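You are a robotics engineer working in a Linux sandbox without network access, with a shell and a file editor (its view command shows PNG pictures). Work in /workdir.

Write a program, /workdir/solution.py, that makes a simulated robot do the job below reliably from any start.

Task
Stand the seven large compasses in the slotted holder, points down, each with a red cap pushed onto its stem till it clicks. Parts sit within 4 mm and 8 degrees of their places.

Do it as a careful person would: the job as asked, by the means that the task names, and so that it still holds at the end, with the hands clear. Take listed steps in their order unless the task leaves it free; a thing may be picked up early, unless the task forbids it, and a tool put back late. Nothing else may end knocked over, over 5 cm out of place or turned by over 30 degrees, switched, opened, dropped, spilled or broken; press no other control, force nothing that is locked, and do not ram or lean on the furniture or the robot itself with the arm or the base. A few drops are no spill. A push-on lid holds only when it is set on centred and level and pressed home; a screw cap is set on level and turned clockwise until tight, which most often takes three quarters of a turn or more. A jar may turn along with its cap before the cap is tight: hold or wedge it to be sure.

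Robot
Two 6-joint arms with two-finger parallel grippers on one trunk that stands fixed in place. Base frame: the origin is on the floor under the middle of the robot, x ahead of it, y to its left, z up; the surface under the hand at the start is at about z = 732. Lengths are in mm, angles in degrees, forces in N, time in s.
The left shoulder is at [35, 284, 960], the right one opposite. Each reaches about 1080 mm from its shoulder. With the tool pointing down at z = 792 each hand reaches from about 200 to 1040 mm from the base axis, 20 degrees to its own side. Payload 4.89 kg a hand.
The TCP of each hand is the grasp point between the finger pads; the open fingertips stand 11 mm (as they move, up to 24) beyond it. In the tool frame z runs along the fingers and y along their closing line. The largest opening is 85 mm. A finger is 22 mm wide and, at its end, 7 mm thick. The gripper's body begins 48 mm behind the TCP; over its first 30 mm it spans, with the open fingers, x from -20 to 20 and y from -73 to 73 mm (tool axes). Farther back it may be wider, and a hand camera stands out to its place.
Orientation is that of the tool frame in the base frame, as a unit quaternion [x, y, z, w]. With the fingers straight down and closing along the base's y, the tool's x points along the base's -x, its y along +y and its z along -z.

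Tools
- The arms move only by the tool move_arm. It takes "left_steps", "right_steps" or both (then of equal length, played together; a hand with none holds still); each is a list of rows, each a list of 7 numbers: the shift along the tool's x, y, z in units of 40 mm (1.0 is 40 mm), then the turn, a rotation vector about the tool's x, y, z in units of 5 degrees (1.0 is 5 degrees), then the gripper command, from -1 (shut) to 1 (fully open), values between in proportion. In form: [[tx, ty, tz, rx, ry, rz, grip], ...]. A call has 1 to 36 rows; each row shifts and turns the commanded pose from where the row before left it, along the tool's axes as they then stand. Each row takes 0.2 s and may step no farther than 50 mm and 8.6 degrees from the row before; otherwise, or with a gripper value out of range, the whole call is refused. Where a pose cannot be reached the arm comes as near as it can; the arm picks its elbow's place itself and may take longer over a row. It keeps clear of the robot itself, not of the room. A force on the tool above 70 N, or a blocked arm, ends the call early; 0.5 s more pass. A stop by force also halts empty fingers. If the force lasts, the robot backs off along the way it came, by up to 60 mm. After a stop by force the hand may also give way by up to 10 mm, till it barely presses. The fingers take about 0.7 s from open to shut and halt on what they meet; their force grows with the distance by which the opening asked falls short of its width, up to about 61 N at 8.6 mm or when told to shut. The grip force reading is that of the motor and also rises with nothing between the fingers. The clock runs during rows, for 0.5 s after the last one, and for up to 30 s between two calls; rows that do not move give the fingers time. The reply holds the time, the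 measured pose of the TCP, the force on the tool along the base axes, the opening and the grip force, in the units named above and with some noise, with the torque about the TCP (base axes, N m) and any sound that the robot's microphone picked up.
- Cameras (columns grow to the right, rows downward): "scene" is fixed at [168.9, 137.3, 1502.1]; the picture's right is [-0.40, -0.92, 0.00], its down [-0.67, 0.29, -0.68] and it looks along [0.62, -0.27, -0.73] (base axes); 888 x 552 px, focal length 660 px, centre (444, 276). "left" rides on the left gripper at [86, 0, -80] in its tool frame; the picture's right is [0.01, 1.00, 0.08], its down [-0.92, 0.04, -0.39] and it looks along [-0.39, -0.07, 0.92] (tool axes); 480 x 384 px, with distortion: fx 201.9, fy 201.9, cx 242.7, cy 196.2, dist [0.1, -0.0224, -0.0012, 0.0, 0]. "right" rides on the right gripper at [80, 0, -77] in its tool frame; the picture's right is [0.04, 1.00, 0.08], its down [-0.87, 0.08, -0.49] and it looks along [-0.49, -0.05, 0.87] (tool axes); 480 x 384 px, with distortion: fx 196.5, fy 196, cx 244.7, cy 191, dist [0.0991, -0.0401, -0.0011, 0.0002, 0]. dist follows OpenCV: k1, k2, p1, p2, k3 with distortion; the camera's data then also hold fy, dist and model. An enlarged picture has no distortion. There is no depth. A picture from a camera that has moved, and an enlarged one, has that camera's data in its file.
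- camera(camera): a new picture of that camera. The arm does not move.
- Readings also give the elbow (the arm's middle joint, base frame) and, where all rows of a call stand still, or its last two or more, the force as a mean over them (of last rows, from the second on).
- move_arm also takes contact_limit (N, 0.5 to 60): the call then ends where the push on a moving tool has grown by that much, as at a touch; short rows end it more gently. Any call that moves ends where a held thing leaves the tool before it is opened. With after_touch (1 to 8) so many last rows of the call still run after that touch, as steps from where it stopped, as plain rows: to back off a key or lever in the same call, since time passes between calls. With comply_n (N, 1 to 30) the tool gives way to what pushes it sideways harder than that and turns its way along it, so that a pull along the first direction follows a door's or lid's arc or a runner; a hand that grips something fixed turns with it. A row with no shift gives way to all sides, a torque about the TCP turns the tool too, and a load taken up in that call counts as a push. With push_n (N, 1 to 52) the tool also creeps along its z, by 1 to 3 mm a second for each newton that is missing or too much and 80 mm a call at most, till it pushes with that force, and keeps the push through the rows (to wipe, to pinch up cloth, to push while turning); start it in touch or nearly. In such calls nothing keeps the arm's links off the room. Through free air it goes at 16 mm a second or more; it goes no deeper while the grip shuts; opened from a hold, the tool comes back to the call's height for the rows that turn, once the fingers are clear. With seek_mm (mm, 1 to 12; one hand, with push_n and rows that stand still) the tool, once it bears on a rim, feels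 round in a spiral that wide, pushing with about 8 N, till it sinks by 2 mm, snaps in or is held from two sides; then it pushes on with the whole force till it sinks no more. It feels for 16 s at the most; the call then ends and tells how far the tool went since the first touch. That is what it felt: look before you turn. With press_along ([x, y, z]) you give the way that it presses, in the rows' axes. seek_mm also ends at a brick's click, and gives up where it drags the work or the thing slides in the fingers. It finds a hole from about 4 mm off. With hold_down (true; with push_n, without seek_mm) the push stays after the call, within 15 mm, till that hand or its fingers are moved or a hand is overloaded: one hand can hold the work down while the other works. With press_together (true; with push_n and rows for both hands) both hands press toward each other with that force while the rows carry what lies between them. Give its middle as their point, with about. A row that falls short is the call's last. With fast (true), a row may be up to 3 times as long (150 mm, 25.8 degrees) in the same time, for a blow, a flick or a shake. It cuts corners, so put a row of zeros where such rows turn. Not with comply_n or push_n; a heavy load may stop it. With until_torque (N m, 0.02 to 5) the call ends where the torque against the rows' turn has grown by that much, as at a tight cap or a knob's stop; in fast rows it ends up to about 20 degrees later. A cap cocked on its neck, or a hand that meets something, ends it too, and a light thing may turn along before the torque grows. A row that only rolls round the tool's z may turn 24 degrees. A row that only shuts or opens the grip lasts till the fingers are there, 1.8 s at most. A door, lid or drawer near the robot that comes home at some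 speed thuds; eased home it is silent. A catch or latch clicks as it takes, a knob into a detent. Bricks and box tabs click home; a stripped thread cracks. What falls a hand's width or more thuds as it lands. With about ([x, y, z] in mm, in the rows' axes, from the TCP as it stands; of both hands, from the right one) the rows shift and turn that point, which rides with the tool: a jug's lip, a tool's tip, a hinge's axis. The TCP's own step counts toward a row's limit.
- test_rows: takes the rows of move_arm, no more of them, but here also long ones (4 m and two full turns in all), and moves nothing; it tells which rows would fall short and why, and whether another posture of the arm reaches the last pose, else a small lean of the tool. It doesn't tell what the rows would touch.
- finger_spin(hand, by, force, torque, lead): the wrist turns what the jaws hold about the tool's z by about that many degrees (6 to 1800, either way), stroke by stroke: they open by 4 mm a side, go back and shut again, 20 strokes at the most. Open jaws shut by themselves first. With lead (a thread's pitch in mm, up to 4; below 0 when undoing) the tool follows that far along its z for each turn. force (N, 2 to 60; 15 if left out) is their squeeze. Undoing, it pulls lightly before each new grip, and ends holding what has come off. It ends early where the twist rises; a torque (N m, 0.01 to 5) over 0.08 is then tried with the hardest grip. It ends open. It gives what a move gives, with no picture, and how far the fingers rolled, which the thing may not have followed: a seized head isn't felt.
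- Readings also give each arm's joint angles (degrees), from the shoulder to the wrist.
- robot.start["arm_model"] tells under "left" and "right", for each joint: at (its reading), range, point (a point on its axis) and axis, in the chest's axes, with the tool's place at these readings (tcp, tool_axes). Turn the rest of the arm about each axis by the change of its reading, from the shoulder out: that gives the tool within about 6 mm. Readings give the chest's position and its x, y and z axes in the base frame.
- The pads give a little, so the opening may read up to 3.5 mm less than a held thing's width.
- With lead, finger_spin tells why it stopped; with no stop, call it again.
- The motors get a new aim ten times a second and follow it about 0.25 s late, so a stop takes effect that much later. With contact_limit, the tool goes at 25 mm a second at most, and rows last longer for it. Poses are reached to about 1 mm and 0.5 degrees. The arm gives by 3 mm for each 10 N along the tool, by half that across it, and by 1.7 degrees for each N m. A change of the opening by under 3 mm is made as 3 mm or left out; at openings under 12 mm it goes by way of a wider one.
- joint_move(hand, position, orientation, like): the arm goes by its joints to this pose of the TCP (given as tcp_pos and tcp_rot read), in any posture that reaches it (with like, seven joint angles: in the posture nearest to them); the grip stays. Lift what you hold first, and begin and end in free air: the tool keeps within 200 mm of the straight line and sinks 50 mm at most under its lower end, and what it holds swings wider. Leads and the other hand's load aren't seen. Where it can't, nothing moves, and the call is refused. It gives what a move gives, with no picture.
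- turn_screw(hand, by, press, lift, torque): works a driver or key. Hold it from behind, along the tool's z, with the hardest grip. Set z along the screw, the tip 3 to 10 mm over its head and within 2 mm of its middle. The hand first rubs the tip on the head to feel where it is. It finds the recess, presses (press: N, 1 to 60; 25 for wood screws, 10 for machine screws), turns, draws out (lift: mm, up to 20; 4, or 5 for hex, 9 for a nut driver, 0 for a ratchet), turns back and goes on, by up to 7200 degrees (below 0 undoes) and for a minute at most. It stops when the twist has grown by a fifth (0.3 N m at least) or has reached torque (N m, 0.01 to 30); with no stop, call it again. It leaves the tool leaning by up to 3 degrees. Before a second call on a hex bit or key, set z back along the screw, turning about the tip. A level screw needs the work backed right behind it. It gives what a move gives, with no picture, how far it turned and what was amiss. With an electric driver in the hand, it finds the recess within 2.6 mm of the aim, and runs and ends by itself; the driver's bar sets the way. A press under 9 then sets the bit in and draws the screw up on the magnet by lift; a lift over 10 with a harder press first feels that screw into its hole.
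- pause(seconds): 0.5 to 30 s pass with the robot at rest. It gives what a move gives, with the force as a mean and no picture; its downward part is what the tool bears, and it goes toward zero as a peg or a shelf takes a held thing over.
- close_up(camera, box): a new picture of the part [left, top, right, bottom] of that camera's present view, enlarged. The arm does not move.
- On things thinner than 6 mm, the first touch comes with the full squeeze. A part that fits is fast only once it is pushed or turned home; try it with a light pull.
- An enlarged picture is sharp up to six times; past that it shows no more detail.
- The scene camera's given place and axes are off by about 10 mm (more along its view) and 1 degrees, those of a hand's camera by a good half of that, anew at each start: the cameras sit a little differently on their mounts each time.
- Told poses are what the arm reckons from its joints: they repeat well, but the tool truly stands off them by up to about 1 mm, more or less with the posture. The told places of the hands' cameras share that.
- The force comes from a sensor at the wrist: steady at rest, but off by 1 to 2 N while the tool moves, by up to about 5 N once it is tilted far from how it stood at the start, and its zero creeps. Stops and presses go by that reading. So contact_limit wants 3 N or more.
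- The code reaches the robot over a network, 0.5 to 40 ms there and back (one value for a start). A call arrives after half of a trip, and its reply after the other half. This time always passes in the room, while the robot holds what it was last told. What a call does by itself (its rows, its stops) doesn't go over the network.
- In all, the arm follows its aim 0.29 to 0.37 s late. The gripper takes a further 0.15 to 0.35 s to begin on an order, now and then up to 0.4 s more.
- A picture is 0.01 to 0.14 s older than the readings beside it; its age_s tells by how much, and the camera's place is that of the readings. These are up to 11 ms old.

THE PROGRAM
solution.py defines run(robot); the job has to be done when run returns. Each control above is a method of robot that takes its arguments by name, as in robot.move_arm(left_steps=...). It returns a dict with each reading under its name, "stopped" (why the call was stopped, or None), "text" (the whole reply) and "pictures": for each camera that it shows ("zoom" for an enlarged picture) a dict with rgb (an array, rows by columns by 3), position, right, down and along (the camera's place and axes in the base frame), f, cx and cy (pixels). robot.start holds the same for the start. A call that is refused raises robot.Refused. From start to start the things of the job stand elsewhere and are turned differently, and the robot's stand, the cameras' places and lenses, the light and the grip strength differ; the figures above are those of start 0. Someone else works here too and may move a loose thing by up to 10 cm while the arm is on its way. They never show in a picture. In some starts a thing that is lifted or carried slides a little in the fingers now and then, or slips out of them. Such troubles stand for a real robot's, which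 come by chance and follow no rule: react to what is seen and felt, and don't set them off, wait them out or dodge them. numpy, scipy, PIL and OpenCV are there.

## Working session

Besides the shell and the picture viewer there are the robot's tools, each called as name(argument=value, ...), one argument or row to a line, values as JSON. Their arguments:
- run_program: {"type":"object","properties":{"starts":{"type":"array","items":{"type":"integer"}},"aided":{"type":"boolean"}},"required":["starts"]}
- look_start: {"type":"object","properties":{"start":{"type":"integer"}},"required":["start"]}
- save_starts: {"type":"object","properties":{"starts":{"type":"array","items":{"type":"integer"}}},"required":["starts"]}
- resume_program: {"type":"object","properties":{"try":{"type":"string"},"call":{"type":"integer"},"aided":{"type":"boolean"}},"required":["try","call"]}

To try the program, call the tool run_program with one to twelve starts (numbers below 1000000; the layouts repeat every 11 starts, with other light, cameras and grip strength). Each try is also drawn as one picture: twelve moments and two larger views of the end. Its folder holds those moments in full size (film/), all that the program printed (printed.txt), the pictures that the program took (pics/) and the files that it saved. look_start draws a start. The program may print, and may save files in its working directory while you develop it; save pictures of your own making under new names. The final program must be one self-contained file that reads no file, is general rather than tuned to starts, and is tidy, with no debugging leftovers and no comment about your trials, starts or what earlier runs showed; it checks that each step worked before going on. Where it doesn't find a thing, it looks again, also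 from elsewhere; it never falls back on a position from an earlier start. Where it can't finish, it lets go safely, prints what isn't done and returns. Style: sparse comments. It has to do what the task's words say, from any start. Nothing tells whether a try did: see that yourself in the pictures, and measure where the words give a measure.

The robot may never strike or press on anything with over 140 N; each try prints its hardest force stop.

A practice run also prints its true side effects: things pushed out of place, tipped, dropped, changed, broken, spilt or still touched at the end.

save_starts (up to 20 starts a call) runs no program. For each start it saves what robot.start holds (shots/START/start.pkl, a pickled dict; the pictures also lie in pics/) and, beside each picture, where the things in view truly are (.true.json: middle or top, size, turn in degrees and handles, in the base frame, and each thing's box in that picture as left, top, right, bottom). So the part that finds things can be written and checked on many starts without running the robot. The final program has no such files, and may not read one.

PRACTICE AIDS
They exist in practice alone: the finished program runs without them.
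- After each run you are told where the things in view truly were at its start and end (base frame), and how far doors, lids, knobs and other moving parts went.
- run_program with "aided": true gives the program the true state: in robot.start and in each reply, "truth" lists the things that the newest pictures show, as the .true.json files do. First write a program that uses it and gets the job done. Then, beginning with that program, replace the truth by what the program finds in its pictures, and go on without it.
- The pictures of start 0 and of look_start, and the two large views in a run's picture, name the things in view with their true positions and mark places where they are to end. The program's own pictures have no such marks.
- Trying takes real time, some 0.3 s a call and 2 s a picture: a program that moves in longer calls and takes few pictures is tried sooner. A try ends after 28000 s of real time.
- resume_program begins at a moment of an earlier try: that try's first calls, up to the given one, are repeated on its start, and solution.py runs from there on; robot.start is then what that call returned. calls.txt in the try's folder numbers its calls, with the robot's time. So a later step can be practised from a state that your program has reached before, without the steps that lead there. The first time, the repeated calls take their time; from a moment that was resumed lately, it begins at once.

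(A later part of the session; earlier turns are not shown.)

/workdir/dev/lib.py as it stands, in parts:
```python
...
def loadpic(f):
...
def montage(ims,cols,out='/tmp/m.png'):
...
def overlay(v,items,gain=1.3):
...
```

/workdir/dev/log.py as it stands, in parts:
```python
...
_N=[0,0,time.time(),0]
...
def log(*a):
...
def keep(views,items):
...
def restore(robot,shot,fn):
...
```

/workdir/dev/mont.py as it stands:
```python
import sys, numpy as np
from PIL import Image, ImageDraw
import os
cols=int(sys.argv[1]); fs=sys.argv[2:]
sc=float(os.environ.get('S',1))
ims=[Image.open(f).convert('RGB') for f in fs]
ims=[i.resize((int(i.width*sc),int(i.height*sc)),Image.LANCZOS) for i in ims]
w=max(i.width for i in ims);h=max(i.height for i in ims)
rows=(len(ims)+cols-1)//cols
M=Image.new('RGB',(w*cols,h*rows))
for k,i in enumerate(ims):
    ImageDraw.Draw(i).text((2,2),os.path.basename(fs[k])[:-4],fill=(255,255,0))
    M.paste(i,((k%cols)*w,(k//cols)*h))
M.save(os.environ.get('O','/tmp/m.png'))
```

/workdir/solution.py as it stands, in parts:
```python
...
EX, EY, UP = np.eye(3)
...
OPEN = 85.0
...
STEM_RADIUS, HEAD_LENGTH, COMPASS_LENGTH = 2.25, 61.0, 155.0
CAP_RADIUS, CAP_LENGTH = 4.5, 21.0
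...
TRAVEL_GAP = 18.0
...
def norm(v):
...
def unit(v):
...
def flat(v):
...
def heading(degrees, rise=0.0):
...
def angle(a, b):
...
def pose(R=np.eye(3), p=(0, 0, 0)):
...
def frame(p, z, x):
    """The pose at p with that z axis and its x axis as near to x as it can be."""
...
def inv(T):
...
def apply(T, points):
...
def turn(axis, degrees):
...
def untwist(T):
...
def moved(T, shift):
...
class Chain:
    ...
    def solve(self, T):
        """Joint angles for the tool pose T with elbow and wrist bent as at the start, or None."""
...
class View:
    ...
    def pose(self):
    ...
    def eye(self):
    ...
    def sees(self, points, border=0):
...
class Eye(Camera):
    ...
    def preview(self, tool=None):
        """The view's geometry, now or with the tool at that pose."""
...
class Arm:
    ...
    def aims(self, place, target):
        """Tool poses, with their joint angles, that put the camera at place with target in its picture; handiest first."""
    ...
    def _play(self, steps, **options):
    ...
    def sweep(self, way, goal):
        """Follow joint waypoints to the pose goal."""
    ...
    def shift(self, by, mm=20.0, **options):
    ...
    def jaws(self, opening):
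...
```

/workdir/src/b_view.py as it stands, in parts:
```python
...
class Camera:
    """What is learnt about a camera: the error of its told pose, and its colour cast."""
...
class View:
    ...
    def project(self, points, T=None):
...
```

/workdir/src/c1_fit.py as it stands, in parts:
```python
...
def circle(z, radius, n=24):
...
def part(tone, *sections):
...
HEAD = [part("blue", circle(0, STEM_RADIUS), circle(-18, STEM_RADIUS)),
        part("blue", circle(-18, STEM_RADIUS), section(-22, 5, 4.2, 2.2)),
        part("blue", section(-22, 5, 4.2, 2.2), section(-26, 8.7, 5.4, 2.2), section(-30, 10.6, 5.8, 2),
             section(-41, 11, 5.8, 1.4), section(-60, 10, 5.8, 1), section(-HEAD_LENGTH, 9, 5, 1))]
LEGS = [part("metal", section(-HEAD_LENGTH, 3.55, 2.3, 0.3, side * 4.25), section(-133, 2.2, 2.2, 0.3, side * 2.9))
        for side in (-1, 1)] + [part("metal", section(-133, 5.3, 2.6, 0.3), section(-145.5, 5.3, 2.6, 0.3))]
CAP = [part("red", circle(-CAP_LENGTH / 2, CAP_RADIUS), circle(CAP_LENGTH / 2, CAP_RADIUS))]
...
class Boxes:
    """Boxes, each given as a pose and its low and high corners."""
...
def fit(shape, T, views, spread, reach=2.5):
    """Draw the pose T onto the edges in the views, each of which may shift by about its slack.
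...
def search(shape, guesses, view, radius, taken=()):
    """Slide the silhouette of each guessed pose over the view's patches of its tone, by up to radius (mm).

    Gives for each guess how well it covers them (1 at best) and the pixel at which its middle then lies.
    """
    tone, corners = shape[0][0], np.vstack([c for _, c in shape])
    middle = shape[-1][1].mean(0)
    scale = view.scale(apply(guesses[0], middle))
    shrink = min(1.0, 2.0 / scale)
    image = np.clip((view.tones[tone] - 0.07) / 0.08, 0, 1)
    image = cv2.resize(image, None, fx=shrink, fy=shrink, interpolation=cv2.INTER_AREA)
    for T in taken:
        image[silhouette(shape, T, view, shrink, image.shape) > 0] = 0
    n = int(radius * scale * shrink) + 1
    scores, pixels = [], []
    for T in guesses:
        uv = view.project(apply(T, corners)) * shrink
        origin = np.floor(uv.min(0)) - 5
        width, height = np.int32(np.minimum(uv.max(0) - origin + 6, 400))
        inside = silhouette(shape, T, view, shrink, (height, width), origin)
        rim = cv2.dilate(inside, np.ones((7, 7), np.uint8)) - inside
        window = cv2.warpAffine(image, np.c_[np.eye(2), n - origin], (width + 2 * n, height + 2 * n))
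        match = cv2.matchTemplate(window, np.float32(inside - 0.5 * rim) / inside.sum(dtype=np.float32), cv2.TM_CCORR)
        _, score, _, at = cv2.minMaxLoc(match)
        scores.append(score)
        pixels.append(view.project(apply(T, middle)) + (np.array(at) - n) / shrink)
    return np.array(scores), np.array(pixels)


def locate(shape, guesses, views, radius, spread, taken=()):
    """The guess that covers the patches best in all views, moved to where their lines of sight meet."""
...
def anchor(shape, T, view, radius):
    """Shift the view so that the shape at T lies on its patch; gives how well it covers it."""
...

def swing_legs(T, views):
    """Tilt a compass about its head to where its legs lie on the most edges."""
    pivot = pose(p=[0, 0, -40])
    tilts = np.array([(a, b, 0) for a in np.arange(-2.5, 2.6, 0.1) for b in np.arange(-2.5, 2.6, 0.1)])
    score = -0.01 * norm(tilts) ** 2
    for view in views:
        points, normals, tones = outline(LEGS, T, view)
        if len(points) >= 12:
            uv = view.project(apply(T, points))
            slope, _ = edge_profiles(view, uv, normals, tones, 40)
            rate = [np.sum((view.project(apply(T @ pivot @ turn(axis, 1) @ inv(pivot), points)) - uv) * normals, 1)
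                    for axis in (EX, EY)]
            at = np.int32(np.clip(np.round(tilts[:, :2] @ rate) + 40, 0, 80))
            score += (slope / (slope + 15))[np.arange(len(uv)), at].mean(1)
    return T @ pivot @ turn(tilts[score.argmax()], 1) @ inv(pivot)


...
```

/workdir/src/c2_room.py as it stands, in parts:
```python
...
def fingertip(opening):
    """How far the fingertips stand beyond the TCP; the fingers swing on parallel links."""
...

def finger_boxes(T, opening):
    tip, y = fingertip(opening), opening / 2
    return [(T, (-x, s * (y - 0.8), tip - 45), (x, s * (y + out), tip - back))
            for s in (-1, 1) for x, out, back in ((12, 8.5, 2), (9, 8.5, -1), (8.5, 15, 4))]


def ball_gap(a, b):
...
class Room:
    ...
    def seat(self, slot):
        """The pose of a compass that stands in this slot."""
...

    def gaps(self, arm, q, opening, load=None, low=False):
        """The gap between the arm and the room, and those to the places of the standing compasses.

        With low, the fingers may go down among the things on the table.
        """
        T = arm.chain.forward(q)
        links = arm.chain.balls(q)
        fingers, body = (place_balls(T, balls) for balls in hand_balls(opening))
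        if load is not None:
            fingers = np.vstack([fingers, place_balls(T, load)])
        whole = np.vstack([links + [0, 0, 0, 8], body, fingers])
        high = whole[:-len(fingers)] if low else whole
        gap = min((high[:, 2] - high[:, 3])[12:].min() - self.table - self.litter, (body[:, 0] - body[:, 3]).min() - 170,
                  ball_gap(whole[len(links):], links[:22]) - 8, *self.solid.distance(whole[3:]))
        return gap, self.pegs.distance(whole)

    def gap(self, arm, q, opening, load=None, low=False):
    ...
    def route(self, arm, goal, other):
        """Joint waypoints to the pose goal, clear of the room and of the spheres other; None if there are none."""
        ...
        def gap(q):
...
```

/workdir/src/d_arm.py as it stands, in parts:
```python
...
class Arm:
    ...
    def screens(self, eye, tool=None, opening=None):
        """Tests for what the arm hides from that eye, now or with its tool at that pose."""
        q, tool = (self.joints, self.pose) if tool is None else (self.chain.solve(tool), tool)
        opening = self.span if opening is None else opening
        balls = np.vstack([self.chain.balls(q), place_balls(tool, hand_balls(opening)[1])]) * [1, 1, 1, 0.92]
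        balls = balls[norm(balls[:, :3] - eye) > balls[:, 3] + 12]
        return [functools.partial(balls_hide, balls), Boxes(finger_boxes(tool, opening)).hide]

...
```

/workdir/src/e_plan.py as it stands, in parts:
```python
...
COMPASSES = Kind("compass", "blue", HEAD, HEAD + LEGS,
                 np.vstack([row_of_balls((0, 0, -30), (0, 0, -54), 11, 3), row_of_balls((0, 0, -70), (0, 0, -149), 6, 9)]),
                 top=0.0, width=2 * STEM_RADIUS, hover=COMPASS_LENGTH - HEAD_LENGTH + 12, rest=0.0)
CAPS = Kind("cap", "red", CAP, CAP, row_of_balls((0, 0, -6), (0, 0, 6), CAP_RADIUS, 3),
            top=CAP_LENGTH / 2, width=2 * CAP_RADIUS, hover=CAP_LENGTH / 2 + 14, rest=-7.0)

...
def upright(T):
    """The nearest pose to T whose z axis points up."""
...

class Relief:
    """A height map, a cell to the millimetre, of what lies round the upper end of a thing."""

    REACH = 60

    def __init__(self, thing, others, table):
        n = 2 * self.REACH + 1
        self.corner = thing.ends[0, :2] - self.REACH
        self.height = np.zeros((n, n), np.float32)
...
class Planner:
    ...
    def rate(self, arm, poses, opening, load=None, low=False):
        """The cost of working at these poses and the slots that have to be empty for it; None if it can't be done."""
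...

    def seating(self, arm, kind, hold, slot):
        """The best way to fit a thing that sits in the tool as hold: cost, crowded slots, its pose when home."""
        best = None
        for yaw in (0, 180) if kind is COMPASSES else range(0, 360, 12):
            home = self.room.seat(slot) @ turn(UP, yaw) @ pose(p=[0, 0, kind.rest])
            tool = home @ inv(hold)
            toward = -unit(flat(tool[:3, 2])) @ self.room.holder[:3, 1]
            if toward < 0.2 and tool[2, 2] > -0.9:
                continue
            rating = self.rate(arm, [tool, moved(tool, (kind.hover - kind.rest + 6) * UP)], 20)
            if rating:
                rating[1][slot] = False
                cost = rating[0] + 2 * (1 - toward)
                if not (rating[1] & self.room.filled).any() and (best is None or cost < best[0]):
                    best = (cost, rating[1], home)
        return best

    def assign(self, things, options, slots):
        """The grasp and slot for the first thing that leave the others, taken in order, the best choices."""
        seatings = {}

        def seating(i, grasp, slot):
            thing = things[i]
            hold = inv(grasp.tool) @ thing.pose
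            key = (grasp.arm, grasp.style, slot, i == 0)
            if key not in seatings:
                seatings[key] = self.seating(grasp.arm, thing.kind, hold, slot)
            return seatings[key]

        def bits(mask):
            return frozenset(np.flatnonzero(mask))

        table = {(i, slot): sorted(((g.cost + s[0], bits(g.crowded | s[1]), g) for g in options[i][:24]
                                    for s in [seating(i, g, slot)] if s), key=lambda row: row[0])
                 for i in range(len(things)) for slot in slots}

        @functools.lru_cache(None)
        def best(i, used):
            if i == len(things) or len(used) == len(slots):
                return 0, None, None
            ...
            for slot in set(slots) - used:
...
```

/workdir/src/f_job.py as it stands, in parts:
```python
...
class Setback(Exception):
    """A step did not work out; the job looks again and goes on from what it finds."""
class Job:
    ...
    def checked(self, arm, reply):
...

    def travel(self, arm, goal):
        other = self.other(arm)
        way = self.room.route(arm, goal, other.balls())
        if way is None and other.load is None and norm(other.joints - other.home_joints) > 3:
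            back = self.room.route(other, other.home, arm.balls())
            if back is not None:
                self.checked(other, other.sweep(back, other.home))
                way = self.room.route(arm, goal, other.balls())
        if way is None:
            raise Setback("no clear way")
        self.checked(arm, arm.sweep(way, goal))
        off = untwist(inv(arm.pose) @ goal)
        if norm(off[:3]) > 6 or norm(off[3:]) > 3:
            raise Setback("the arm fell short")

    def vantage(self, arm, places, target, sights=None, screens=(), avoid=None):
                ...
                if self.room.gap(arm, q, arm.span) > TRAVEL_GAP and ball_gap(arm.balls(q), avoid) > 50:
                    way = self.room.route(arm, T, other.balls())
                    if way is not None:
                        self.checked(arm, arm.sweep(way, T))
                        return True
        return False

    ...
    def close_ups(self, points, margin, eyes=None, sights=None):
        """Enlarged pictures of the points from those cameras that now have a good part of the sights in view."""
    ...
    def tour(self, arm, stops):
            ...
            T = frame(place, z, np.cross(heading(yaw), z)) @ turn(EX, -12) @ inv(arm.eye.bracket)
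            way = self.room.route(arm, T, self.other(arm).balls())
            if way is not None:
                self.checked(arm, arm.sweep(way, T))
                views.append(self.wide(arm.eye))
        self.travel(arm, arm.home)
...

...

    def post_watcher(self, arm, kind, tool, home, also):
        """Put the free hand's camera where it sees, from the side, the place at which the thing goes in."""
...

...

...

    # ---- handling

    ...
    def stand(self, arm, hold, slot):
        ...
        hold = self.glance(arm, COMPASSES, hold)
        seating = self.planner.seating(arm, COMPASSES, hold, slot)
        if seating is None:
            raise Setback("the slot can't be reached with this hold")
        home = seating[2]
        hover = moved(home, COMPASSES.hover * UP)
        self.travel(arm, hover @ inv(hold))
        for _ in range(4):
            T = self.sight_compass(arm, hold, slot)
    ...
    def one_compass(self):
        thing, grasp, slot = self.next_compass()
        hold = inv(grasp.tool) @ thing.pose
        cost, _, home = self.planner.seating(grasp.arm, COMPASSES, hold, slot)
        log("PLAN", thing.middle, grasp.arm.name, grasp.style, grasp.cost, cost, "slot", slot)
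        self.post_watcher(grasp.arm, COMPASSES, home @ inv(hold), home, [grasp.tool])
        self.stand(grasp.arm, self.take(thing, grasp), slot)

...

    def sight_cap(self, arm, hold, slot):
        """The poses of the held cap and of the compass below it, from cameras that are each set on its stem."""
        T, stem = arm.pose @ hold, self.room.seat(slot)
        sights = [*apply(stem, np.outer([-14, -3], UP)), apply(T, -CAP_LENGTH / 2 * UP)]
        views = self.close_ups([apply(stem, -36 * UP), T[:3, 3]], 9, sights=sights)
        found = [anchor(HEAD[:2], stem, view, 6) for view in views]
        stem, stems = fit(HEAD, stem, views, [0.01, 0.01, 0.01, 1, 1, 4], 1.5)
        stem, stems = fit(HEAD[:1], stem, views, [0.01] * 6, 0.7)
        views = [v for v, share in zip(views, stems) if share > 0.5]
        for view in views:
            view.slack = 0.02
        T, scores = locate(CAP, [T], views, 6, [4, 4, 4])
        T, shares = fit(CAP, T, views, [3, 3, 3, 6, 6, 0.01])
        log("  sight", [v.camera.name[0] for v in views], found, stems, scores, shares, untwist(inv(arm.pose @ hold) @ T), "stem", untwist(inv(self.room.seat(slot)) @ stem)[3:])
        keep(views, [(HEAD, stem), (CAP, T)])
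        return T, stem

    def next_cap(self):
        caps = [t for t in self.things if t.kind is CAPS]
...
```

```bash
cd /workdir && python3 - <<'E'
p='src/e_plan.py'; s=open(p).read()
old=s[s.index('    def seating(self, arm, kind, hold, slot):'):s.index('    def assign(')]
new='''    def seatings(self, arm, kind, hold, slot, step=12):
        """Ways to fit a thing that sits in the tool as hold, the best first: cost, crowded slots, its pose when home."""
        found = []
        for yaw in (0, 180) if kind is COMPASSES else range(0, 360, step):
            home = self.room.seat(slot) @ turn(UP, yaw) @ pose(p=[0, 0, kind.rest])
            tool = home @ inv(hold)
            toward = -unit(flat(tool[:3, 2])) @ self.room.holder[:3, 1]
            if toward < 0.2 and tool[2, 2] > -0.9:
                continue
            rating = self.rate(arm, [tool, moved(tool, (kind.hover - kind.rest + 6) * UP)], 20)
            if rating:
                rating[1][slot] = False
                if not (rating[1] & self.room.filled).any():
                    found.append((rating[0] + 1 - toward, rating[1], home))
        return sorted(found, key=lambda f: f[0])

'''
s=s.replace(old,new)
s=s.replace('''seatings[key] = self.seating(grasp.arm, thing.kind, hold, slot)''','''seatings[key] = self.seatings(grasp.arm, thing.kind, hold, slot, 24)[:1]''')
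s=s.replace('''for s in [seating(i, g, slot)] if s)''','''for s in seating(i, g, slot))''')
open(p,'w').write(s)

p='src/f_job.py'; s=open(p).read()
old=s[s.index('    def post_watcher('):s.index('    # ---- handling')]
new='''    def posts(self, arm, sights):
        """Tool poses, each with its camera's place and the arm's spheres, from which the sights can be watched."""
        target, view = sights.mean(0), arm.eye.preview()
        found = [(arm.pose, view.eye, arm.balls())] if view.sees(sights, 50).all() else []
        for a, e, distance in itertools.product(range(0, 181, 15), (16, 30, 46), (230, 320, 440)):
            place = target + self.room.holder[:3, :3] @ heading(a, e) * distance
            if norm(place - arm.chain.base) < 1150:
                for T, q in arm.aims(place, target)[:4]:
                    if self.room.gap(arm, q, arm.span) > TRAVEL_GAP:
                        found.append((T, place, arm.balls(q)))
                        break
        return found

    def bring(self, arm, kind, hold, slot):
        """Carry the thing to just over its place, with the free hand's camera watching from the side.

        Gives the thing's pose when it is home.
        """
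        watcher, top = self.other(arm), self.room.seat(slot)[:3, 3]
        sights = top + np.outer((-HEAD_LENGTH + 1, -20, 60) if kind is COMPASSES else (-12, -2, 5), UP)
        if watcher.opening < OPEN:
            watcher.jaws(OPEN)
        posts, plans = self.posts(watcher, sights), []
        for cost, _, home in self.planner.seatings(arm, kind, hold, slot):
            tool = home @ inv(hold)
            near = moved(tool, ((kind.hover if kind is COMPASSES else CAP_LENGTH / 2 + 3) - kind.rest) * UP)
            swept = np.vstack([arm.balls(arm.chain.solve(moved(tool, z * UP))) for z in (0, kind.hover - kind.rest)])
            screens = arm.screens(np.zeros(3), near, round(kind.width)) + [self.room.standing(slot).hide]
            lines = [unit(top - arm.eye.preview(near).eye) * (2 if kind is CAPS else 0.3)]
            scene = self.scene.preview().eye
            if not any(s(scene, sights).any() for s in screens):
                lines.append(0.5 * unit(top - scene))
            plans.append((cost + min(uncertainty(lines), 50), home, None))
            for T, place, balls in posts:
                if not any(s(place, sights).any() for s in screens) and ball_gap(balls, swept) > 50:
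                    line = unit(top - place) * 250 / norm(top - place)
                    plans.append((cost + uncertainty([*lines, line]) + (norm(T[:3, 3] - watcher.pose[:3, 3]) > 1), home, T))
        if not plans:
            raise Setback("the place can't be reached with this hold")
        plans.sort(key=lambda plan: plan[0])
        home = plans[0][1]
        self.travel(arm, moved(home, (kind.hover - kind.rest) * UP) @ inv(hold))
        for cost, _, T in [plan for plan in plans if plan[1] is home][:8]:
            if T is None or norm(T[:3, 3] - watcher.pose[:3, 3]) < 1 or self.reach(watcher, T):
                break
        log("bring", cost, plans[0][0], len(posts), len(plans), watcher.eye.preview().eye - top, arm.pose[:3, 2])
        return home

'''
s=s.replace(old,new)
s=s.replace('''    def travel(self, arm, goal):
        other = self.other(arm)
        way = self.room.route(arm, goal, other.balls())
        if way is None and other.load is None and norm(other.joints - other.home_joints) > 3:
            back = self.room.route(other, other.home, arm.balls())
            if back is not None:
                self.checked(other, other.sweep(back, other.home))
                way = self.room.route(arm, goal, other.balls())
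        if way is None:
            raise Setback("no clear way")
        self.checked(arm, arm.sweep(way, goal))
        off = untwist(inv(arm.pose) @ goal)
        if norm(off[:3]) > 6 or norm(off[3:]) > 3:
            raise Setback("the arm fell short")
''','''    def reach(self, arm, goal):
        """Go to the pose if there is a clear way; tells if there was."""
        way = self.room.route(arm, goal, self.other(arm).balls())
        if way is None:
            return False
        self.checked(arm, arm.sweep(way, goal))
        off = untwist(inv(arm.pose) @ goal)
        if norm(off[:3]) > 6 or norm(off[3:]) > 3:
            raise Setback("the arm fell short")
        return True

    def travel(self, arm, goal):
        other = self.other(arm)
        if not (self.reach(arm, goal) or self.reach(other, other.home) and self.reach(arm, goal)):
            raise Setback("no clear way")
''')
s=s.replace('''                    way = self.room.route(arm, T, other.balls())
                    if way is not None:
                        self.checked(arm, arm.sweep(way, T))
                        return True
''','''                    if self.reach(arm, T):
                        return True
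''')
s=s.replace('''            way = self.room.route(arm, T, self.other(arm).balls())
            if way is not None:
                self.checked(arm, arm.sweep(way, T))
                views''','''            if self.reach(arm, T):
                views''')
s=s.replace('''        seating = self.planner.seating(arm, COMPASSES, hold, slot)
        if seating is None:
            raise Setback("the slot can't be reached with this hold")
        home = seating[2]
        hover = moved(home, COMPASSES.hover * UP)
        self.travel(arm, hover @ inv(hold))
''','''        home = self.bring(arm, COMPASSES, hold, slot)
        hover = moved(home, COMPASSES.hover * UP)
''')
s=s.replace('''        hold = inv(grasp.tool) @ thing.pose
        cost, _, home = self.planner.seating(grasp.arm, COMPASSES, hold, slot)
        log("PLAN", thing.middle, grasp.arm.name, grasp.style, grasp.cost, cost, "slot", slot)
        self.post_watcher(grasp.arm, COMPASSES, home @ inv(hold), home, [grasp.tool])
''','''        log("PLAN", thing.middle, grasp.arm.name, grasp.style, grasp.cost, "slot", slot)
''')
open(p,'w').write(s)

p='src/c2_room.py'; s=open(p).read()
s=s.replace('''    def gaps(self, arm''','''    def standing(self, but=None):
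        """The compasses that stand in the holder, but for the one in that slot."""
        return Boxes([(self.seat(slot), *box) for slot in np.flatnonzero(self.filled) if slot != but
                      for box in (((-11, -6, -HEAD_LENGTH), (11, 6, -22)), ((-6, -6, -22), (6, 6, 8)))])

    def gaps(self, arm''',1)
open(p,'w').write(s)
p='src/c1_fit.py'; s=open(p).read()
s=s.replace('''def swing_legs(T, views):''','''def uncertainty(lines):
    """How loosely lines of sight, each as long as its view is sharp, fix a point in the level plane."""
    return np.trace(np.linalg.inv(sum(np.eye(3) * (r @ r) - np.outer(r, r) for r in lines) + 1e-4 * np.eye(3))[:2, :2])


def swing_legs(T, views):''')
open(p,'w').write(s)
E
cat > dev/exp6.py <<'E'
def run(robot):
    job=restore(robot,0,'/workdir/runs/008_start0/cal.pkl')
    job.room.filled[:]=True; job.room.litter=18
    name,hold,slot=pickle.load(open('/workdir/runs/010_start0/hold.pkl','rb')); arm=job.arms[0]
    def see():
        T,stem=job.sight_cap(arm,hold,slot); m=apply(T,-10.5*UP)
        return inv(arm.pose)@T,m,m-stem[:3,3]
    try:
        arm.shift(14*UP)
        job.bring(arm,CAPS,hold,slot)
        f=unit(flat(arm.pose[:3,2])); s=np.cross(UP,f)
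        for want in [(0,0),(.4,0),(-.4,0),(0,.4),(.8,0),(-.8,0),(0,.8),(0,-.8),(1.2,0),(0,1.2)]:
            w=want[0]*f+want[1]*s
            hold,m,off=see()
            T=arm.pose@hold
            arm.line(pose(upright(T)[:3,:3],m-off+w+12.5*UP)@inv(hold),4,2)
            for i in range(2):
                hold,m,off=see()
                lever=m-arm.pose[:3,3]
                J=np.array([np.cross(a,lever)[:2] for a in (UP,s)]).T
                x=np.linalg.solve(J,(w-off)[:2]); rv=np.degrees(x[0]*UP+x[1]*s)
                arm._play([np.r_[0,0,0,arm.pose[:3,:3].T@rv],np.zeros(6)])
            hold,m,off=see(); p0=arm.pose; f0=arm.force
            r=arm._play([np.r_[-p0[2,:3]*.5,0,0,0]]*14,contact_limit=3)
            log('TRY',want,'off',off@f,off@s,off[2],'tilt',angle((p0@hold)[:3,2],UP),'went',arm.pose[:3,3]-p0[:3,3],bool(r['stopped']),arm.force-f0)
            arm._play([np.r_[p0[2,:3]*2,0,0,0]]*4)
    except Exception: log(traceback.format_exc())
    log('real',time.time()-_N[2])
E
cat src/*.py dev/log.py dev/exp6.py > solution.py
```

```text
(no output)
```

resume_program(
  try="010_start0",
  call=413,
)

```text
start 0: the program ran to its end; ended at 538 s after 12 calls; force stops 0; side effects: batch cap6 is still touched; picture: runs/014_start0/film.png
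truly, at the start (base frame, mm): large compass middle [988.0, -44.0, 750.0], turned 174.0 degrees; large compass middle [948.0, -63.0, 750.0], turned -7.0 degrees; large compass middle [888.0, -60.0, 750.0], turned -171.0 degrees; large compass middle [851.0, -52.0, 750.0], turned 178.0 degrees; large compass middle [818.0, -48.0, 750.0], turned -11.0 degrees; large compass middle [773.0, -36.0, 750.0], turned 173.0 degrees; large compass middle [726.0, -48.0, 750.0], turned 177.0 degrees; red cap middle [659.0, -26.0, 736.0], turned 152.0 degrees; red cap middle [776.0, -215.0, 736.0], turned 75.0 degrees; red cap middle [449.0, -103.0, 736.0], turned -83.0 degrees; red cap middle [575.0, -223.0, 736.0], turned 111.0 degrees; red cap middle [755.0, -254.0, 742.0], turned -48.0 degrees; red cap middle [513.0, -122.0, 742.0], turned 51.0 degrees; red cap middle [431.0, -282.0, 736.0], turned 93.0 degrees; leaflet middle [752.0, -470.0, 855.0], turned -174.0 degrees; peg board middle [579.0, -106.0, 737.0], turned 167.0 degrees
truly, at the end (base frame, mm): large compass middle [864.0, -280.0, 822.0], turned -177.0 degrees; large compass middle [684.0, -283.0, 822.0], turned 3.0 degrees; large compass middle [729.0, -282.0, 822.0], turned -178.0 degrees; large compass middle [639.0, -284.0, 822.0], turned -175.0 degrees; large compass middle [594.0, -285.0, 822.0], turned 5.0 degrees; large compass middle [819.0, -281.0, 822.0], turned -180.0 degrees; large compass middle [774.0, -282.0, 822.0], turned 179.0 degrees; red cap middle [659.0, -26.0, 736.0], turned 152.0 degrees; red cap middle [776.0, -215.0, 736.0], turned 75.0 degrees; red cap middle [449.0, -103.0, 736.0], turned -83.0 degrees; red cap middle [575.0, -223.0, 736.0], turned 111.0 degrees; red cap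 middle [755.0, -254.0, 742.0], turned -48.0 degrees; red cap middle [594.0, -285.0, 911.0], turned 137.0 degrees; red cap middle [431.0, -282.0, 736.0], turned 93.0 degrees; pencil leg middle [599.0, -284.0, 795.0], turned to 0.0 degrees (shut 0.0, open 60.0); pencil leg middle [634.0, -284.0, 795.0], turned to 0.0 degrees (shut 0.0, open 60.0)
truly, parts that move: pencil leg turns from 0 (shut) to 60 (open) degrees: 0 at the start, 0 to 0 on the way, 0 at the end; pencil leg turns from 0 (shut) to 60 (open) degrees: 0 at the start, 0 to 0 on the way, 0 at the end
```

```bash
cd /workdir && d=$(ls -d runs/* | tail -1); echo $d; head -6 $d/log.txt; grep -v sight $d/log.txt; ls $d | head -8
```

```text
runs/014_start0
c3 p3 534s bring 2.40 2.40 89 115 [110.69 115.06 161.37] [0.63 -0.53 -0.57]
c5 p5 534s   sight [r l] [0.78 0.79] [0.91 0.81] [0.59 0.53] [0.58 0.97] [-0.86 1.40 0.78 -3.98 7.20 0.00] stem [0.60 0.08 4.85]
c8 p8 536s   sight [r l] [0.77 0.72] [0.92 0.55] [0.64 0.53] [1.00 0.41] [-1.02 0.00 -0.46 -0.15 -6.70 -0.00] stem [-0.36 0.20 0.06]
c11 p11 537s   sight [r l] [0.77 0.72] [0.91 0.53] [0.60 0.51] [0.10 0.92] [-4.65 -0.07 0.08 -0.03 4.31 -0.00] stem [-0.36 0.14 0.76]
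c11 p11 537s Traceback (most recent call last):
  File "solution.py", line 1714, in run
c3 p3 534s bring 2.40 2.40 89 115 [110.69 115.06 161.37] [0.63 -0.53 -0.57]
c11 p11 537s Traceback (most recent call last):
  File "solution.py", line 1714, in run
    arm._play([np.r_[0,0,0,arm.pose[:3,:3].T@rv],np.zeros(6)])
    ~~~~~~~~~^^^^^^^^^^^^^^^^^^^^^^^^^^^^^^^^^^^^^^^^^^^^^^^^^
  File "solution.py", line 927, in _play
    reply = self.robot.move_arm(**{f"{self.name}_steps": rows}, **options)
  File "solution.py", line 1664, in call
    r=getattr(s._r,k)(**kw); _N[0]+=1
           ~~~~~~~~~~~~^^
Refused: row 1 steps farther than a row can; nothing moved

c11 p11 537s real 12.02
calls.txt
film
film.png
k0005.jpg
k0008.jpg
k0011.jpg
log.txt
pics
```

```bash
cd /workdir && python3 dev/mont.py 1 runs/014_start0/k*.jpg; ls runs/014_start0/pics
```

```text
458_zoom.json
458_zoom.png
462_zoom.json
462_zoom.png
463_zoom.json
463_zoom.png
465_zoom.json
465_zoom.png
466_zoom.json
466_zoom.png
468_zoom.json
468_zoom.png
469_zoom.json
469_zoom.png
```

View /tmp/m.png

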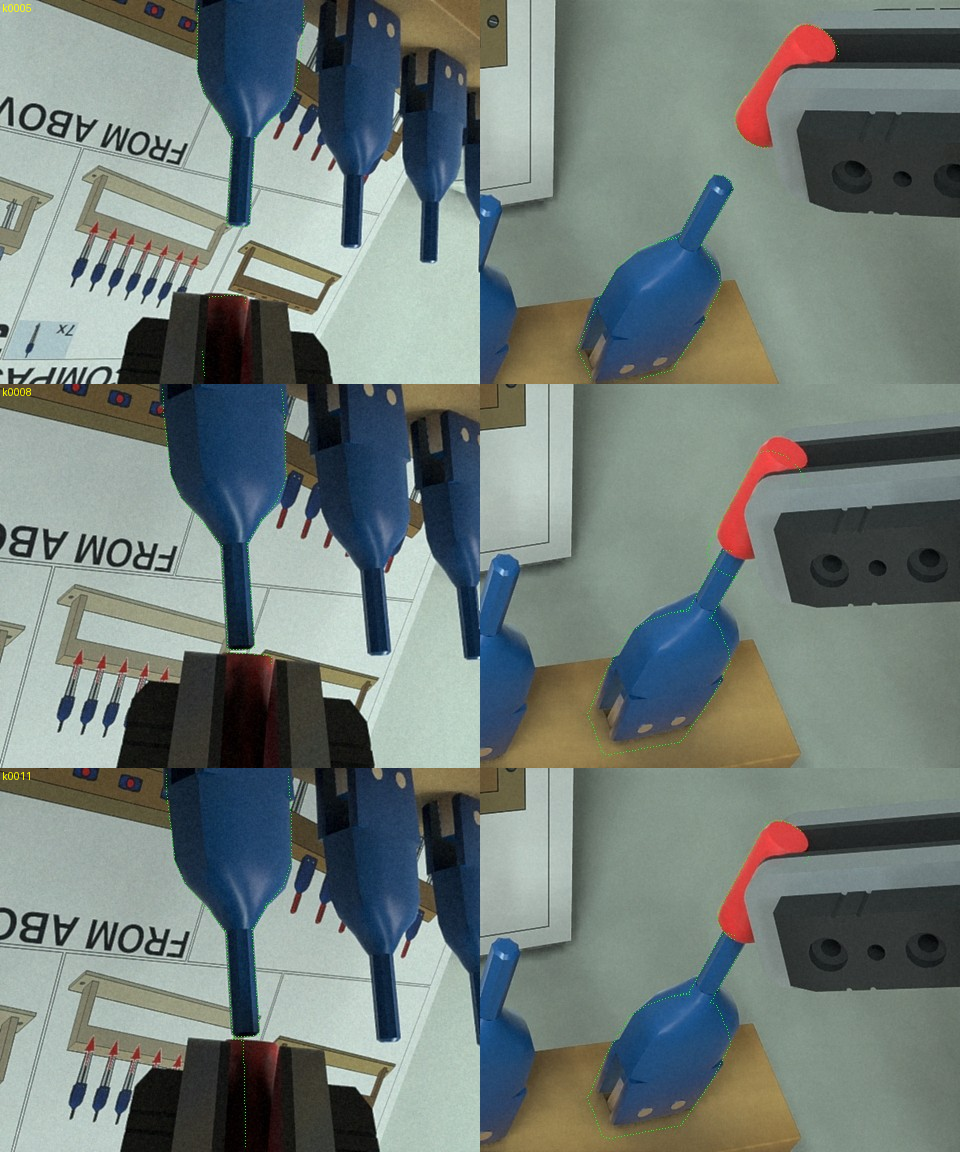

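```bash
cd /workdir && cat >> dev/lib.py <<'E'
def cal_of(fn):
    ms,H=pickle.load(open(fn,'rb'))[:2]; cs={}
    for n,(m,w) in zip(('scene','right','left'),ms):
        c=Camera(n);c.mount=m;c.white=w;cs[n]=c
    return cs,H
def bracket_of(shot,name):
    st=pickle.load(open(f'/workdir/shots/{shot}/start.pkl','rb'))
    return inv(pose(Rotation.from_quat(st[name+'_tcp_rot']).as_matrix(),st[name+'_tcp_pos']))@View(Camera(name),st['pictures'][name]).told
E
python3 - <<'E'
exec(open('/workdir/dev/lib.py').read())
cs,H=cal_of('runs/008_start0/cal.pkl')
r=View(cs['right'],loadpic('runs/014_start0/pics/462_zoom.png')); l=View(cs['left'],loadpic('runs/014_start0/pics/463_zoom.png'))
tool=r.told@inv(bracket_of(0,'right'))
name,hold,slot=pickle.load(open('/workdir/runs/010_start0/hold.pkl','rb'))
print(hold, apply(inv(tool),r.eye))
T=tool@hold
l.screens=[Boxes(finger_boxes(tool,9)).hide]
T,sc=locate(CAP,[T],[r,l],6,[4,4,4]); T,sh=fit(CAP,T,[r,l],[3,3,3,6,6,.01]); print(sh,inv(tool)@T,r.shift,l.shift)
tip=fingertip(9)
rim=[(s*(7+4*np.sin(a)),tip-4+4*np.cos(a)) for s in(-1,1) for a in np.radians(range(0,91,15))]+[(x,tip) for x in range(-6,7)]+[(s*11,tip-b) for s in(-1,1) for b in range(5,38)]
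ims=[]
for v in (r,l):
    im=cv2.resize(overlay(v,[(CAP,T)],1.5),None,fx=2,fy=2)
    for y in(-4.5,4.5):
        for u in v.project(apply(tool,[(x,y,z) for x,z in rim])): cv2.circle(im,tuple(np.int32(u*2+.5).tolist()),1,(255,255,0) if y>0 else (0,255,255),-1)
    ims.append(im)
montage([ims[0][368:,200:700],ims[1][:400,400:]],2)
E
grep -n "" runs/010_start0/calls.txt | sed -n '390,399p'; ls runs/010_start0/pics | tail -22
```

```text
[[ 0.02  0.57 -0.82 -4.51]
 [ 1.    0.    0.02  1.98]
 [ 0.01 -0.82 -0.57 26.8 ]
 [ 0.    0.    0.    1.  ]] [ 81.28  -6.14 -84.28]
[0.72 0.93] [[ 0.11  0.62 -0.77 -4.76]
 [ 0.99 -0.    0.14  0.79]
 [ 0.08 -0.78 -0.62 25.68]
 [ 0.    0.    0.    1.  ]] [-0.12 -0.12 -0.49] [0.15 0.09 0.38]
390:390 497.2 s move_arm
391:391 499.1 s move_arm
392:392 504.2 s move_arm
393:393 504.2 s close_up
394:394 504.2 s close_up
395:395 504.2 s close_up
396:396 506.3 s move_arm
397:397 508.9 s move_arm
398:398 509.9 s move_arm
399:399 511.6 s move_arm
436_zoom.json
436_zoom.png
437_zoom.json
437_zoom.png
443_zoom.json
443_zoom.png
445_zoom.json
445_zoom.png
447_zoom.json
447_zoom.png
449_zoom.json
449_zoom.png
451_zoom.json
451_zoom.png
453_zoom.json
453_zoom.png
455_zoom.json
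455_zoom.png
463_zoom.json
463_zoom.png
467_zoom.json
467_zoom.png
```

View /tmp/m.png

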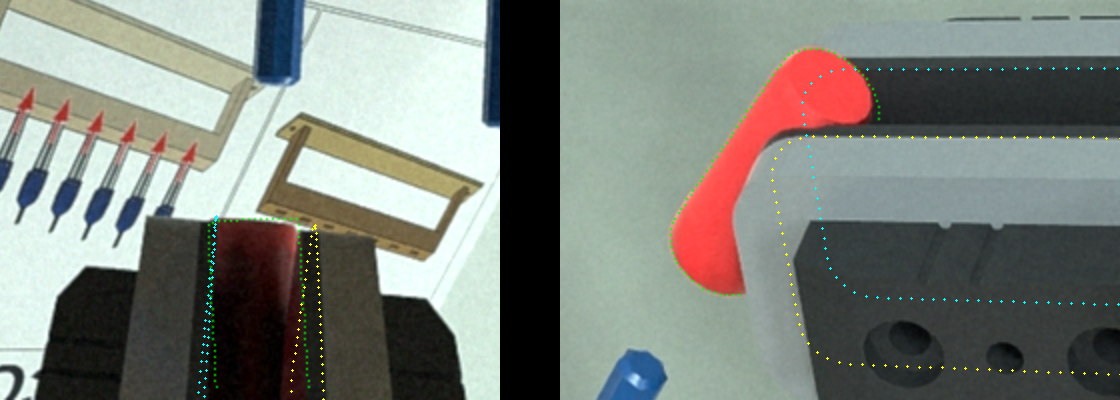

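```bash
cd /workdir && python3 - <<'E'
p='src/f_job.py'; s=open(p).read()
old=s[s.index('    def sight_cap('):s.index('    def next_cap(')]
new='''    def sight_cap(self, arm, hold, slot):
        """The pose of the held cap over its stem, from cameras that are each first set on that stem."""
        T, stem = arm.pose @ gripped(hold), self.room.seat(slot)
        sights = [*apply(stem, np.outer([-14, -3], UP)), apply(T, -CAP_LENGTH / 2 * UP)]
        views = self.close_ups([apply(stem, -34 * UP), apply(T, 5 * UP)], 10, sights=sights)
        found = [anchor(TOP, stem, view, 6) for view in views]
        stem, heads = fit(HEAD, stem, views, [0.01, 0.01, 0.01, 1, 1, 4], 1.5)
        stem, stems = fit(HEAD[:2], stem, views, [0.01] * 6, 0.7)
        views = [v for v, share in zip(views, stems) if share > 0.5]
        for view in views:
            view.slack = 0.02
        T, scores = locate(CAP, [T], views, 6, [4, 4, 4])
        T, shares = fit(CAP, T, views, [3, 3, 3, 6, 0.5, 0.01])
        log("  sight", [v.camera.name[0] for v in views], found, heads, stems, scores, shares, untwist(inv(arm.pose @ hold) @ T), "stem", untwist(inv(self.room.seat(slot)) @ stem)[3:])
        keep(views, [(HEAD, stem), (CAP, T)])
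        return T, stem

'''
s=s.replace(old,new)
s=s.replace('''(16, 30, 46), (230, 320, 440)''','''(10, 22, 36), (230, 320, 440)''')
s=s.replace('''if kind is COMPASSES else (-12, -2, 5), UP)''','''if kind is COMPASSES else (-16, -2, 12), UP)''')
s=s.replace('''near = moved(tool, ((kind.hover if kind is COMPASSES else CAP_LENGTH / 2 + 3) - kind.rest) * UP)''','''near = moved(tool, (kind.hover - kind.rest) * UP)''')
s=s.replace('''line = unit(top - place) * 250 / norm(top - place)''','''line = unit(top - place) * 250 * norm(flat(top - place)) / norm(top - place) ** 2''')
open(p,'w').write(s)
p='src/e_plan.py'; s=open(p).read()
s=s.replace('hover=CAP_LENGTH / 2 + 14','hover=CAP_LENGTH / 2 + 10')
s=s.replace('''class Relief:''','''def gripped(hold):
    """A cap's pose in the tool, squared up with the pads: its x axis along their closing line."""
    return frame(hold[:3, 3], hold[:3, 2] * [1, 0, 1], EY)


class Relief:''')
open(p,'w').write(s)
p='src/c1_fit.py'; s=open(p).read()
s=s.replace('''LEGS = [part''','''TOP = HEAD[:2] + [part("blue", HEAD[2][1][:24])]
LEGS = [part''',1)
# hidden parts don't count in search
s=s.replace('''        rim = cv2.dilate(inside, np.ones((7, 7), np.uint8)) - inside
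''','''        rim = cv2.dilate(inside, np.ones((7, 7), np.uint8)) - inside
''')
open(p,'w').write(s)
p='src/d_arm.py'; s=open(p).read()
s=s.replace('''        return [functools.partial(balls_hide, balls), Boxes(finger_boxes(tool, opening)).hide]''','''        aside = apply(inv(tool), eye)[1]
        inset = [0.8 if abs(aside) > 20 else 2.0 if s * aside > 1.5 else -3.0 for s in (-1, 1)]
        return [functools.partial(balls_hide, balls), Boxes(finger_boxes(tool, opening, inset)).hide]''')
open(p,'w').write(s)
p='src/c2_room.py'; s=open(p).read()
s=s.replace('''def finger_boxes(T, opening):
    tip, y = fingertip(opening), opening / 2
    return [(T, (-x, s * (y - 0.8), tip - 45), (x, s * (y + out), tip - back))
            for s in (-1, 1) for''','''def finger_boxes(T, opening, insets):
    tip, y = fingertip(opening), opening / 2
    return [(T, (-x, s * (y - inset), tip - 45), (x, s * (y + out), tip - back))
            for s, inset in zip((-1, 1), insets) for''')
open(p,'w').write(s)
E
cat > dev/exp6.py <<'E'
def run(robot):
    job=restore(robot,0,'/workdir/runs/008_start0/cal.pkl')
    job.room.filled[:]=True; job.room.litter=18
    name,hold,slot=pickle.load(open('/workdir/runs/010_start0/hold.pkl','rb')); arm=job.arms[0]
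    top=job.room.seat(slot)[:3,3]
    mouth=lambda: apply(arm.pose@hold,-10.5*UP)
    try:
        arm.shift(14*UP)
        job.bring(arm,CAPS,hold,slot)
        f=unit(flat(arm.pose[:3,2])); s=np.cross(UP,f)
        for want in [(0,0),(.4,0),(-.4,0),(0,.4),(0,-.4),(.8,0),(-.8,0),(0,.8),(0,-.8),(1.2,0),(0,1.2)]:
            w=want[0]*f+want[1]*s
            hold=inv(arm.pose)@job.sight_cap(arm,hold,slot)[0]
            arm.line(pose(upright(arm.pose@hold)[:3,:3],top+w+12.5*UP)@inv(hold),4,2)
            for i in range(2):
                m=mouth(); lever=m-arm.pose[:3,3]
                J=np.array([np.cross(a,lever)[:2] for a in (UP,s)]).T
                x=np.linalg.solve(J,(w+top-m)[:2]); rv=np.degrees(x[0]*UP+x[1]*s)
                arm._play([np.r_[0,0,0,arm.pose[:3,:3].T@rv],np.zeros(6)])
            off=mouth()-top; p0=arm.pose; f0=arm.force
            r=arm._play([np.r_[-p0[2,:3]*.5,0,0,0]]*12,contact_limit=3)
            o2=mouth()-top
            log('TRY',want,'off',off@f,off@s,off[2],'tilt',angle((p0@hold)[:3,2],UP),'end',o2@f,o2@s,o2[2],bool(r['stopped']),arm.force-f0,apply(hold,-10.5*UP))
            arm.shift((10-o2[2])*UP,4)
    except Exception: log(traceback.format_exc())
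    log('real',time.time()-_N[2])
E
cat src/*.py dev/log.py dev/exp6.py > solution.py
```

```text
(no output)
```

resume_program(
  try="010_start0",
  call=413,
)

```text
start 0: the program ran to its end; ended at 614 s after 80 calls; force stops 0; side effects: batch cap6 is still touched; picture: runs/015_start0/film.png
truly, at the start (base frame, mm): large compass middle [988.0, -44.0, 750.0], turned 174.0 degrees; large compass middle [948.0, -63.0, 750.0], turned -7.0 degrees; large compass middle [888.0, -60.0, 750.0], turned -171.0 degrees; large compass middle [851.0, -52.0, 750.0], turned 178.0 degrees; large compass middle [818.0, -48.0, 750.0], turned -11.0 degrees; large compass middle [773.0, -36.0, 750.0], turned 173.0 degrees; large compass middle [726.0, -48.0, 750.0], turned 177.0 degrees; red cap middle [659.0, -26.0, 736.0], turned 152.0 degrees; red cap middle [776.0, -215.0, 736.0], turned 75.0 degrees; red cap middle [449.0, -103.0, 736.0], turned -83.0 degrees; red cap middle [575.0, -223.0, 736.0], turned 111.0 degrees; red cap middle [755.0, -254.0, 742.0], turned -48.0 degrees; red cap middle [513.0, -122.0, 742.0], turned 51.0 degrees; red cap middle [431.0, -282.0, 736.0], turned 93.0 degrees; leaflet middle [752.0, -470.0, 855.0], turned -174.0 degrees; peg board middle [579.0, -106.0, 737.0], turned 167.0 degrees
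truly, at the end (base frame, mm): large compass middle [864.0, -280.0, 822.0], turned -177.0 degrees; large compass middle [684.0, -283.0, 822.0], turned 3.0 degrees; large compass middle [729.0, -282.0, 822.0], turned -178.0 degrees; large compass middle [639.0, -284.0, 822.0], turned -175.0 degrees; large compass middle [594.0, -284.0, 822.0], turned 5.0 degrees; large compass middle [819.0, -281.0, 822.0], turned -180.0 degrees; large compass middle [774.0, -282.0, 822.0], turned 179.0 degrees; red cap middle [659.0, -26.0, 736.0], turned 152.0 degrees; red cap middle [776.0, -215.0, 736.0], turned 75.0 degrees; red cap middle [449.0, -103.0, 736.0], turned -83.0 degrees; red cap middle [575.0, -223.0, 736.0], turned 111.0 degrees; red cap middle [755.0, -254.0, 742.0], turned -48.0 degrees; red cap middle [594.0, -284.0, 919.0], turned 144.0 degrees; red cap middle [431.0, -282.0, 736.0], turned 93.0 degrees; pencil leg middle [598.0, -284.0, 795.0], turned to 0.0 degrees (shut 0.0, open 60.0); pencil leg middle [634.0, -284.0, 795.0], turned to 0.0 degrees (shut 0.0, open 60.0)
truly, parts that move: pencil leg turns from 0 (shut) to 60 (open) degrees: 0 at the start, 0 to 0 on the way, 0 at the end; pencil leg turns from 0 (shut) to 60 (open) degrees: 0 at the start, 0 to 0 on the way, 0 at the end
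```

```bash
cd /workdir && d=$(ls -d runs/* | tail -1); echo $d; grep sight $d/log.txt | head -4; grep -v sight $d/log.txt; python3 dev/mont.py 1 $(ls $d/k*.jpg | head -2)
```

```text
runs/015_start0
c5 p5 535s   sight [r l] [0.85 0.87] [0.87 0.81] [0.85 0.79] [0.76 0.60] [0.44 0.82] [-0.25 1.40 0.36 -4.41 -1.23 -0.00] stem [0.58 0.19 4.14]
c12 p12 543s   sight [r l] [0.86 0.86] [0.91 0.80] [0.85 0.79] [0.79 0.58] [0.38 0.80] [0.05 -0.01 0.18 -0.23 -0.08 -0.01] stem [0.63 0.12 4.18]
c19 p19 549s   sight [r l] [0.85 0.87] [0.89 0.80] [0.79 0.79] [0.73 0.56] [0.42 0.81] [-0.39 -0.19 0.08 0.12 0.02 -0.00] stem [0.64 0.13 3.98]
c26 p26 556s   sight [r l] [0.85 0.87] [0.92 0.81] [0.83 0.79] [0.74 0.58] [0.44 0.81] [0.09 0.02 -0.05 -0.06 -0.04 0.00] stem [0.62 0.11 4.04]
c3 p3 535s bring 2.46 2.46 88 131 [157.61 163.48 36.64] [0.63 -0.53 -0.57]
c9 p9 541s TRY [0 0] off 0.08 0.08 2.37 tilt 0.80 end 0.15 0.01 0.17 True [0.10 -0.30 0.50] [4.14 1.70 32.05]
c16 p16 548s TRY [0.40 0] off 0.48 -0.02 1.34 tilt 1.12 end 0.39 -0.22 0.44 True [-0.30 -0.40 0.50] [3.97 1.77 31.98]
c23 p23 555s TRY [-0.40 0] off -0.47 0.04 2.62 tilt 0.39 end -0.20 -0.12 0.62 True [0.60 0.10 0.80] [3.80 1.38 32.06]
c30 p30 562s TRY [0 0.40] off -0.21 0.53 2.49 tilt 0.53 end -0.30 0.56 0.55 True [0.00 0.00 0.50] [3.85 1.47 32.08]
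c37 p37 569s TRY [0 -0.40] off 0.83 -0.22 3.41 tilt 2.59 end 0.70 0.11 0.59 True [0.20 -0.10 0.30] [3.81 1.47 31.86]
c44 p44 577s TRY [0.80 0] off 0.61 0.01 2.52 tilt 1.75 end 0.48 0.16 0.32 True [-0.10 -0.20 -0.20] [4.03 1.96 32.20]
c51 p51 584s TRY [-0.80 0] off -0.75 -0.00 3.33 tilt 1.85 end -0.77 -0.14 0.23 True [0.40 -0.20 0.80] [3.98 1.43 32.09]
c58 p58 591s TRY [0 0.80] off -0.31 1.29 2.55 tilt 1.84 end -0.15 1.56 0.05 True [0.00 -0.50 1.10] [3.96 1.56 32.20]
c65 p65 598s TRY [0 -0.80] off -0.00 -0.71 1.87 tilt 0.42 end -0.09 -0.63 0.29 True [-0.30 0.00 0.60] [3.80 1.87 32.27]
c72 p72 605s TRY [1.20 0] off 0.47 0.00 1.33 tilt 1.73 end 0.52 -0.21 0.23 True [-0.20 -0.10 0.70] [3.86 1.28 32.42]
c79 p79 612s TRY [0 1.20] off -0.22 1.15 2.07 tilt 0.67 end -0.24 1.01 0.07 True [0.00 0.20 0.80] [3.98 1.40 32.33]
c80 p80 614s real 70.75
```

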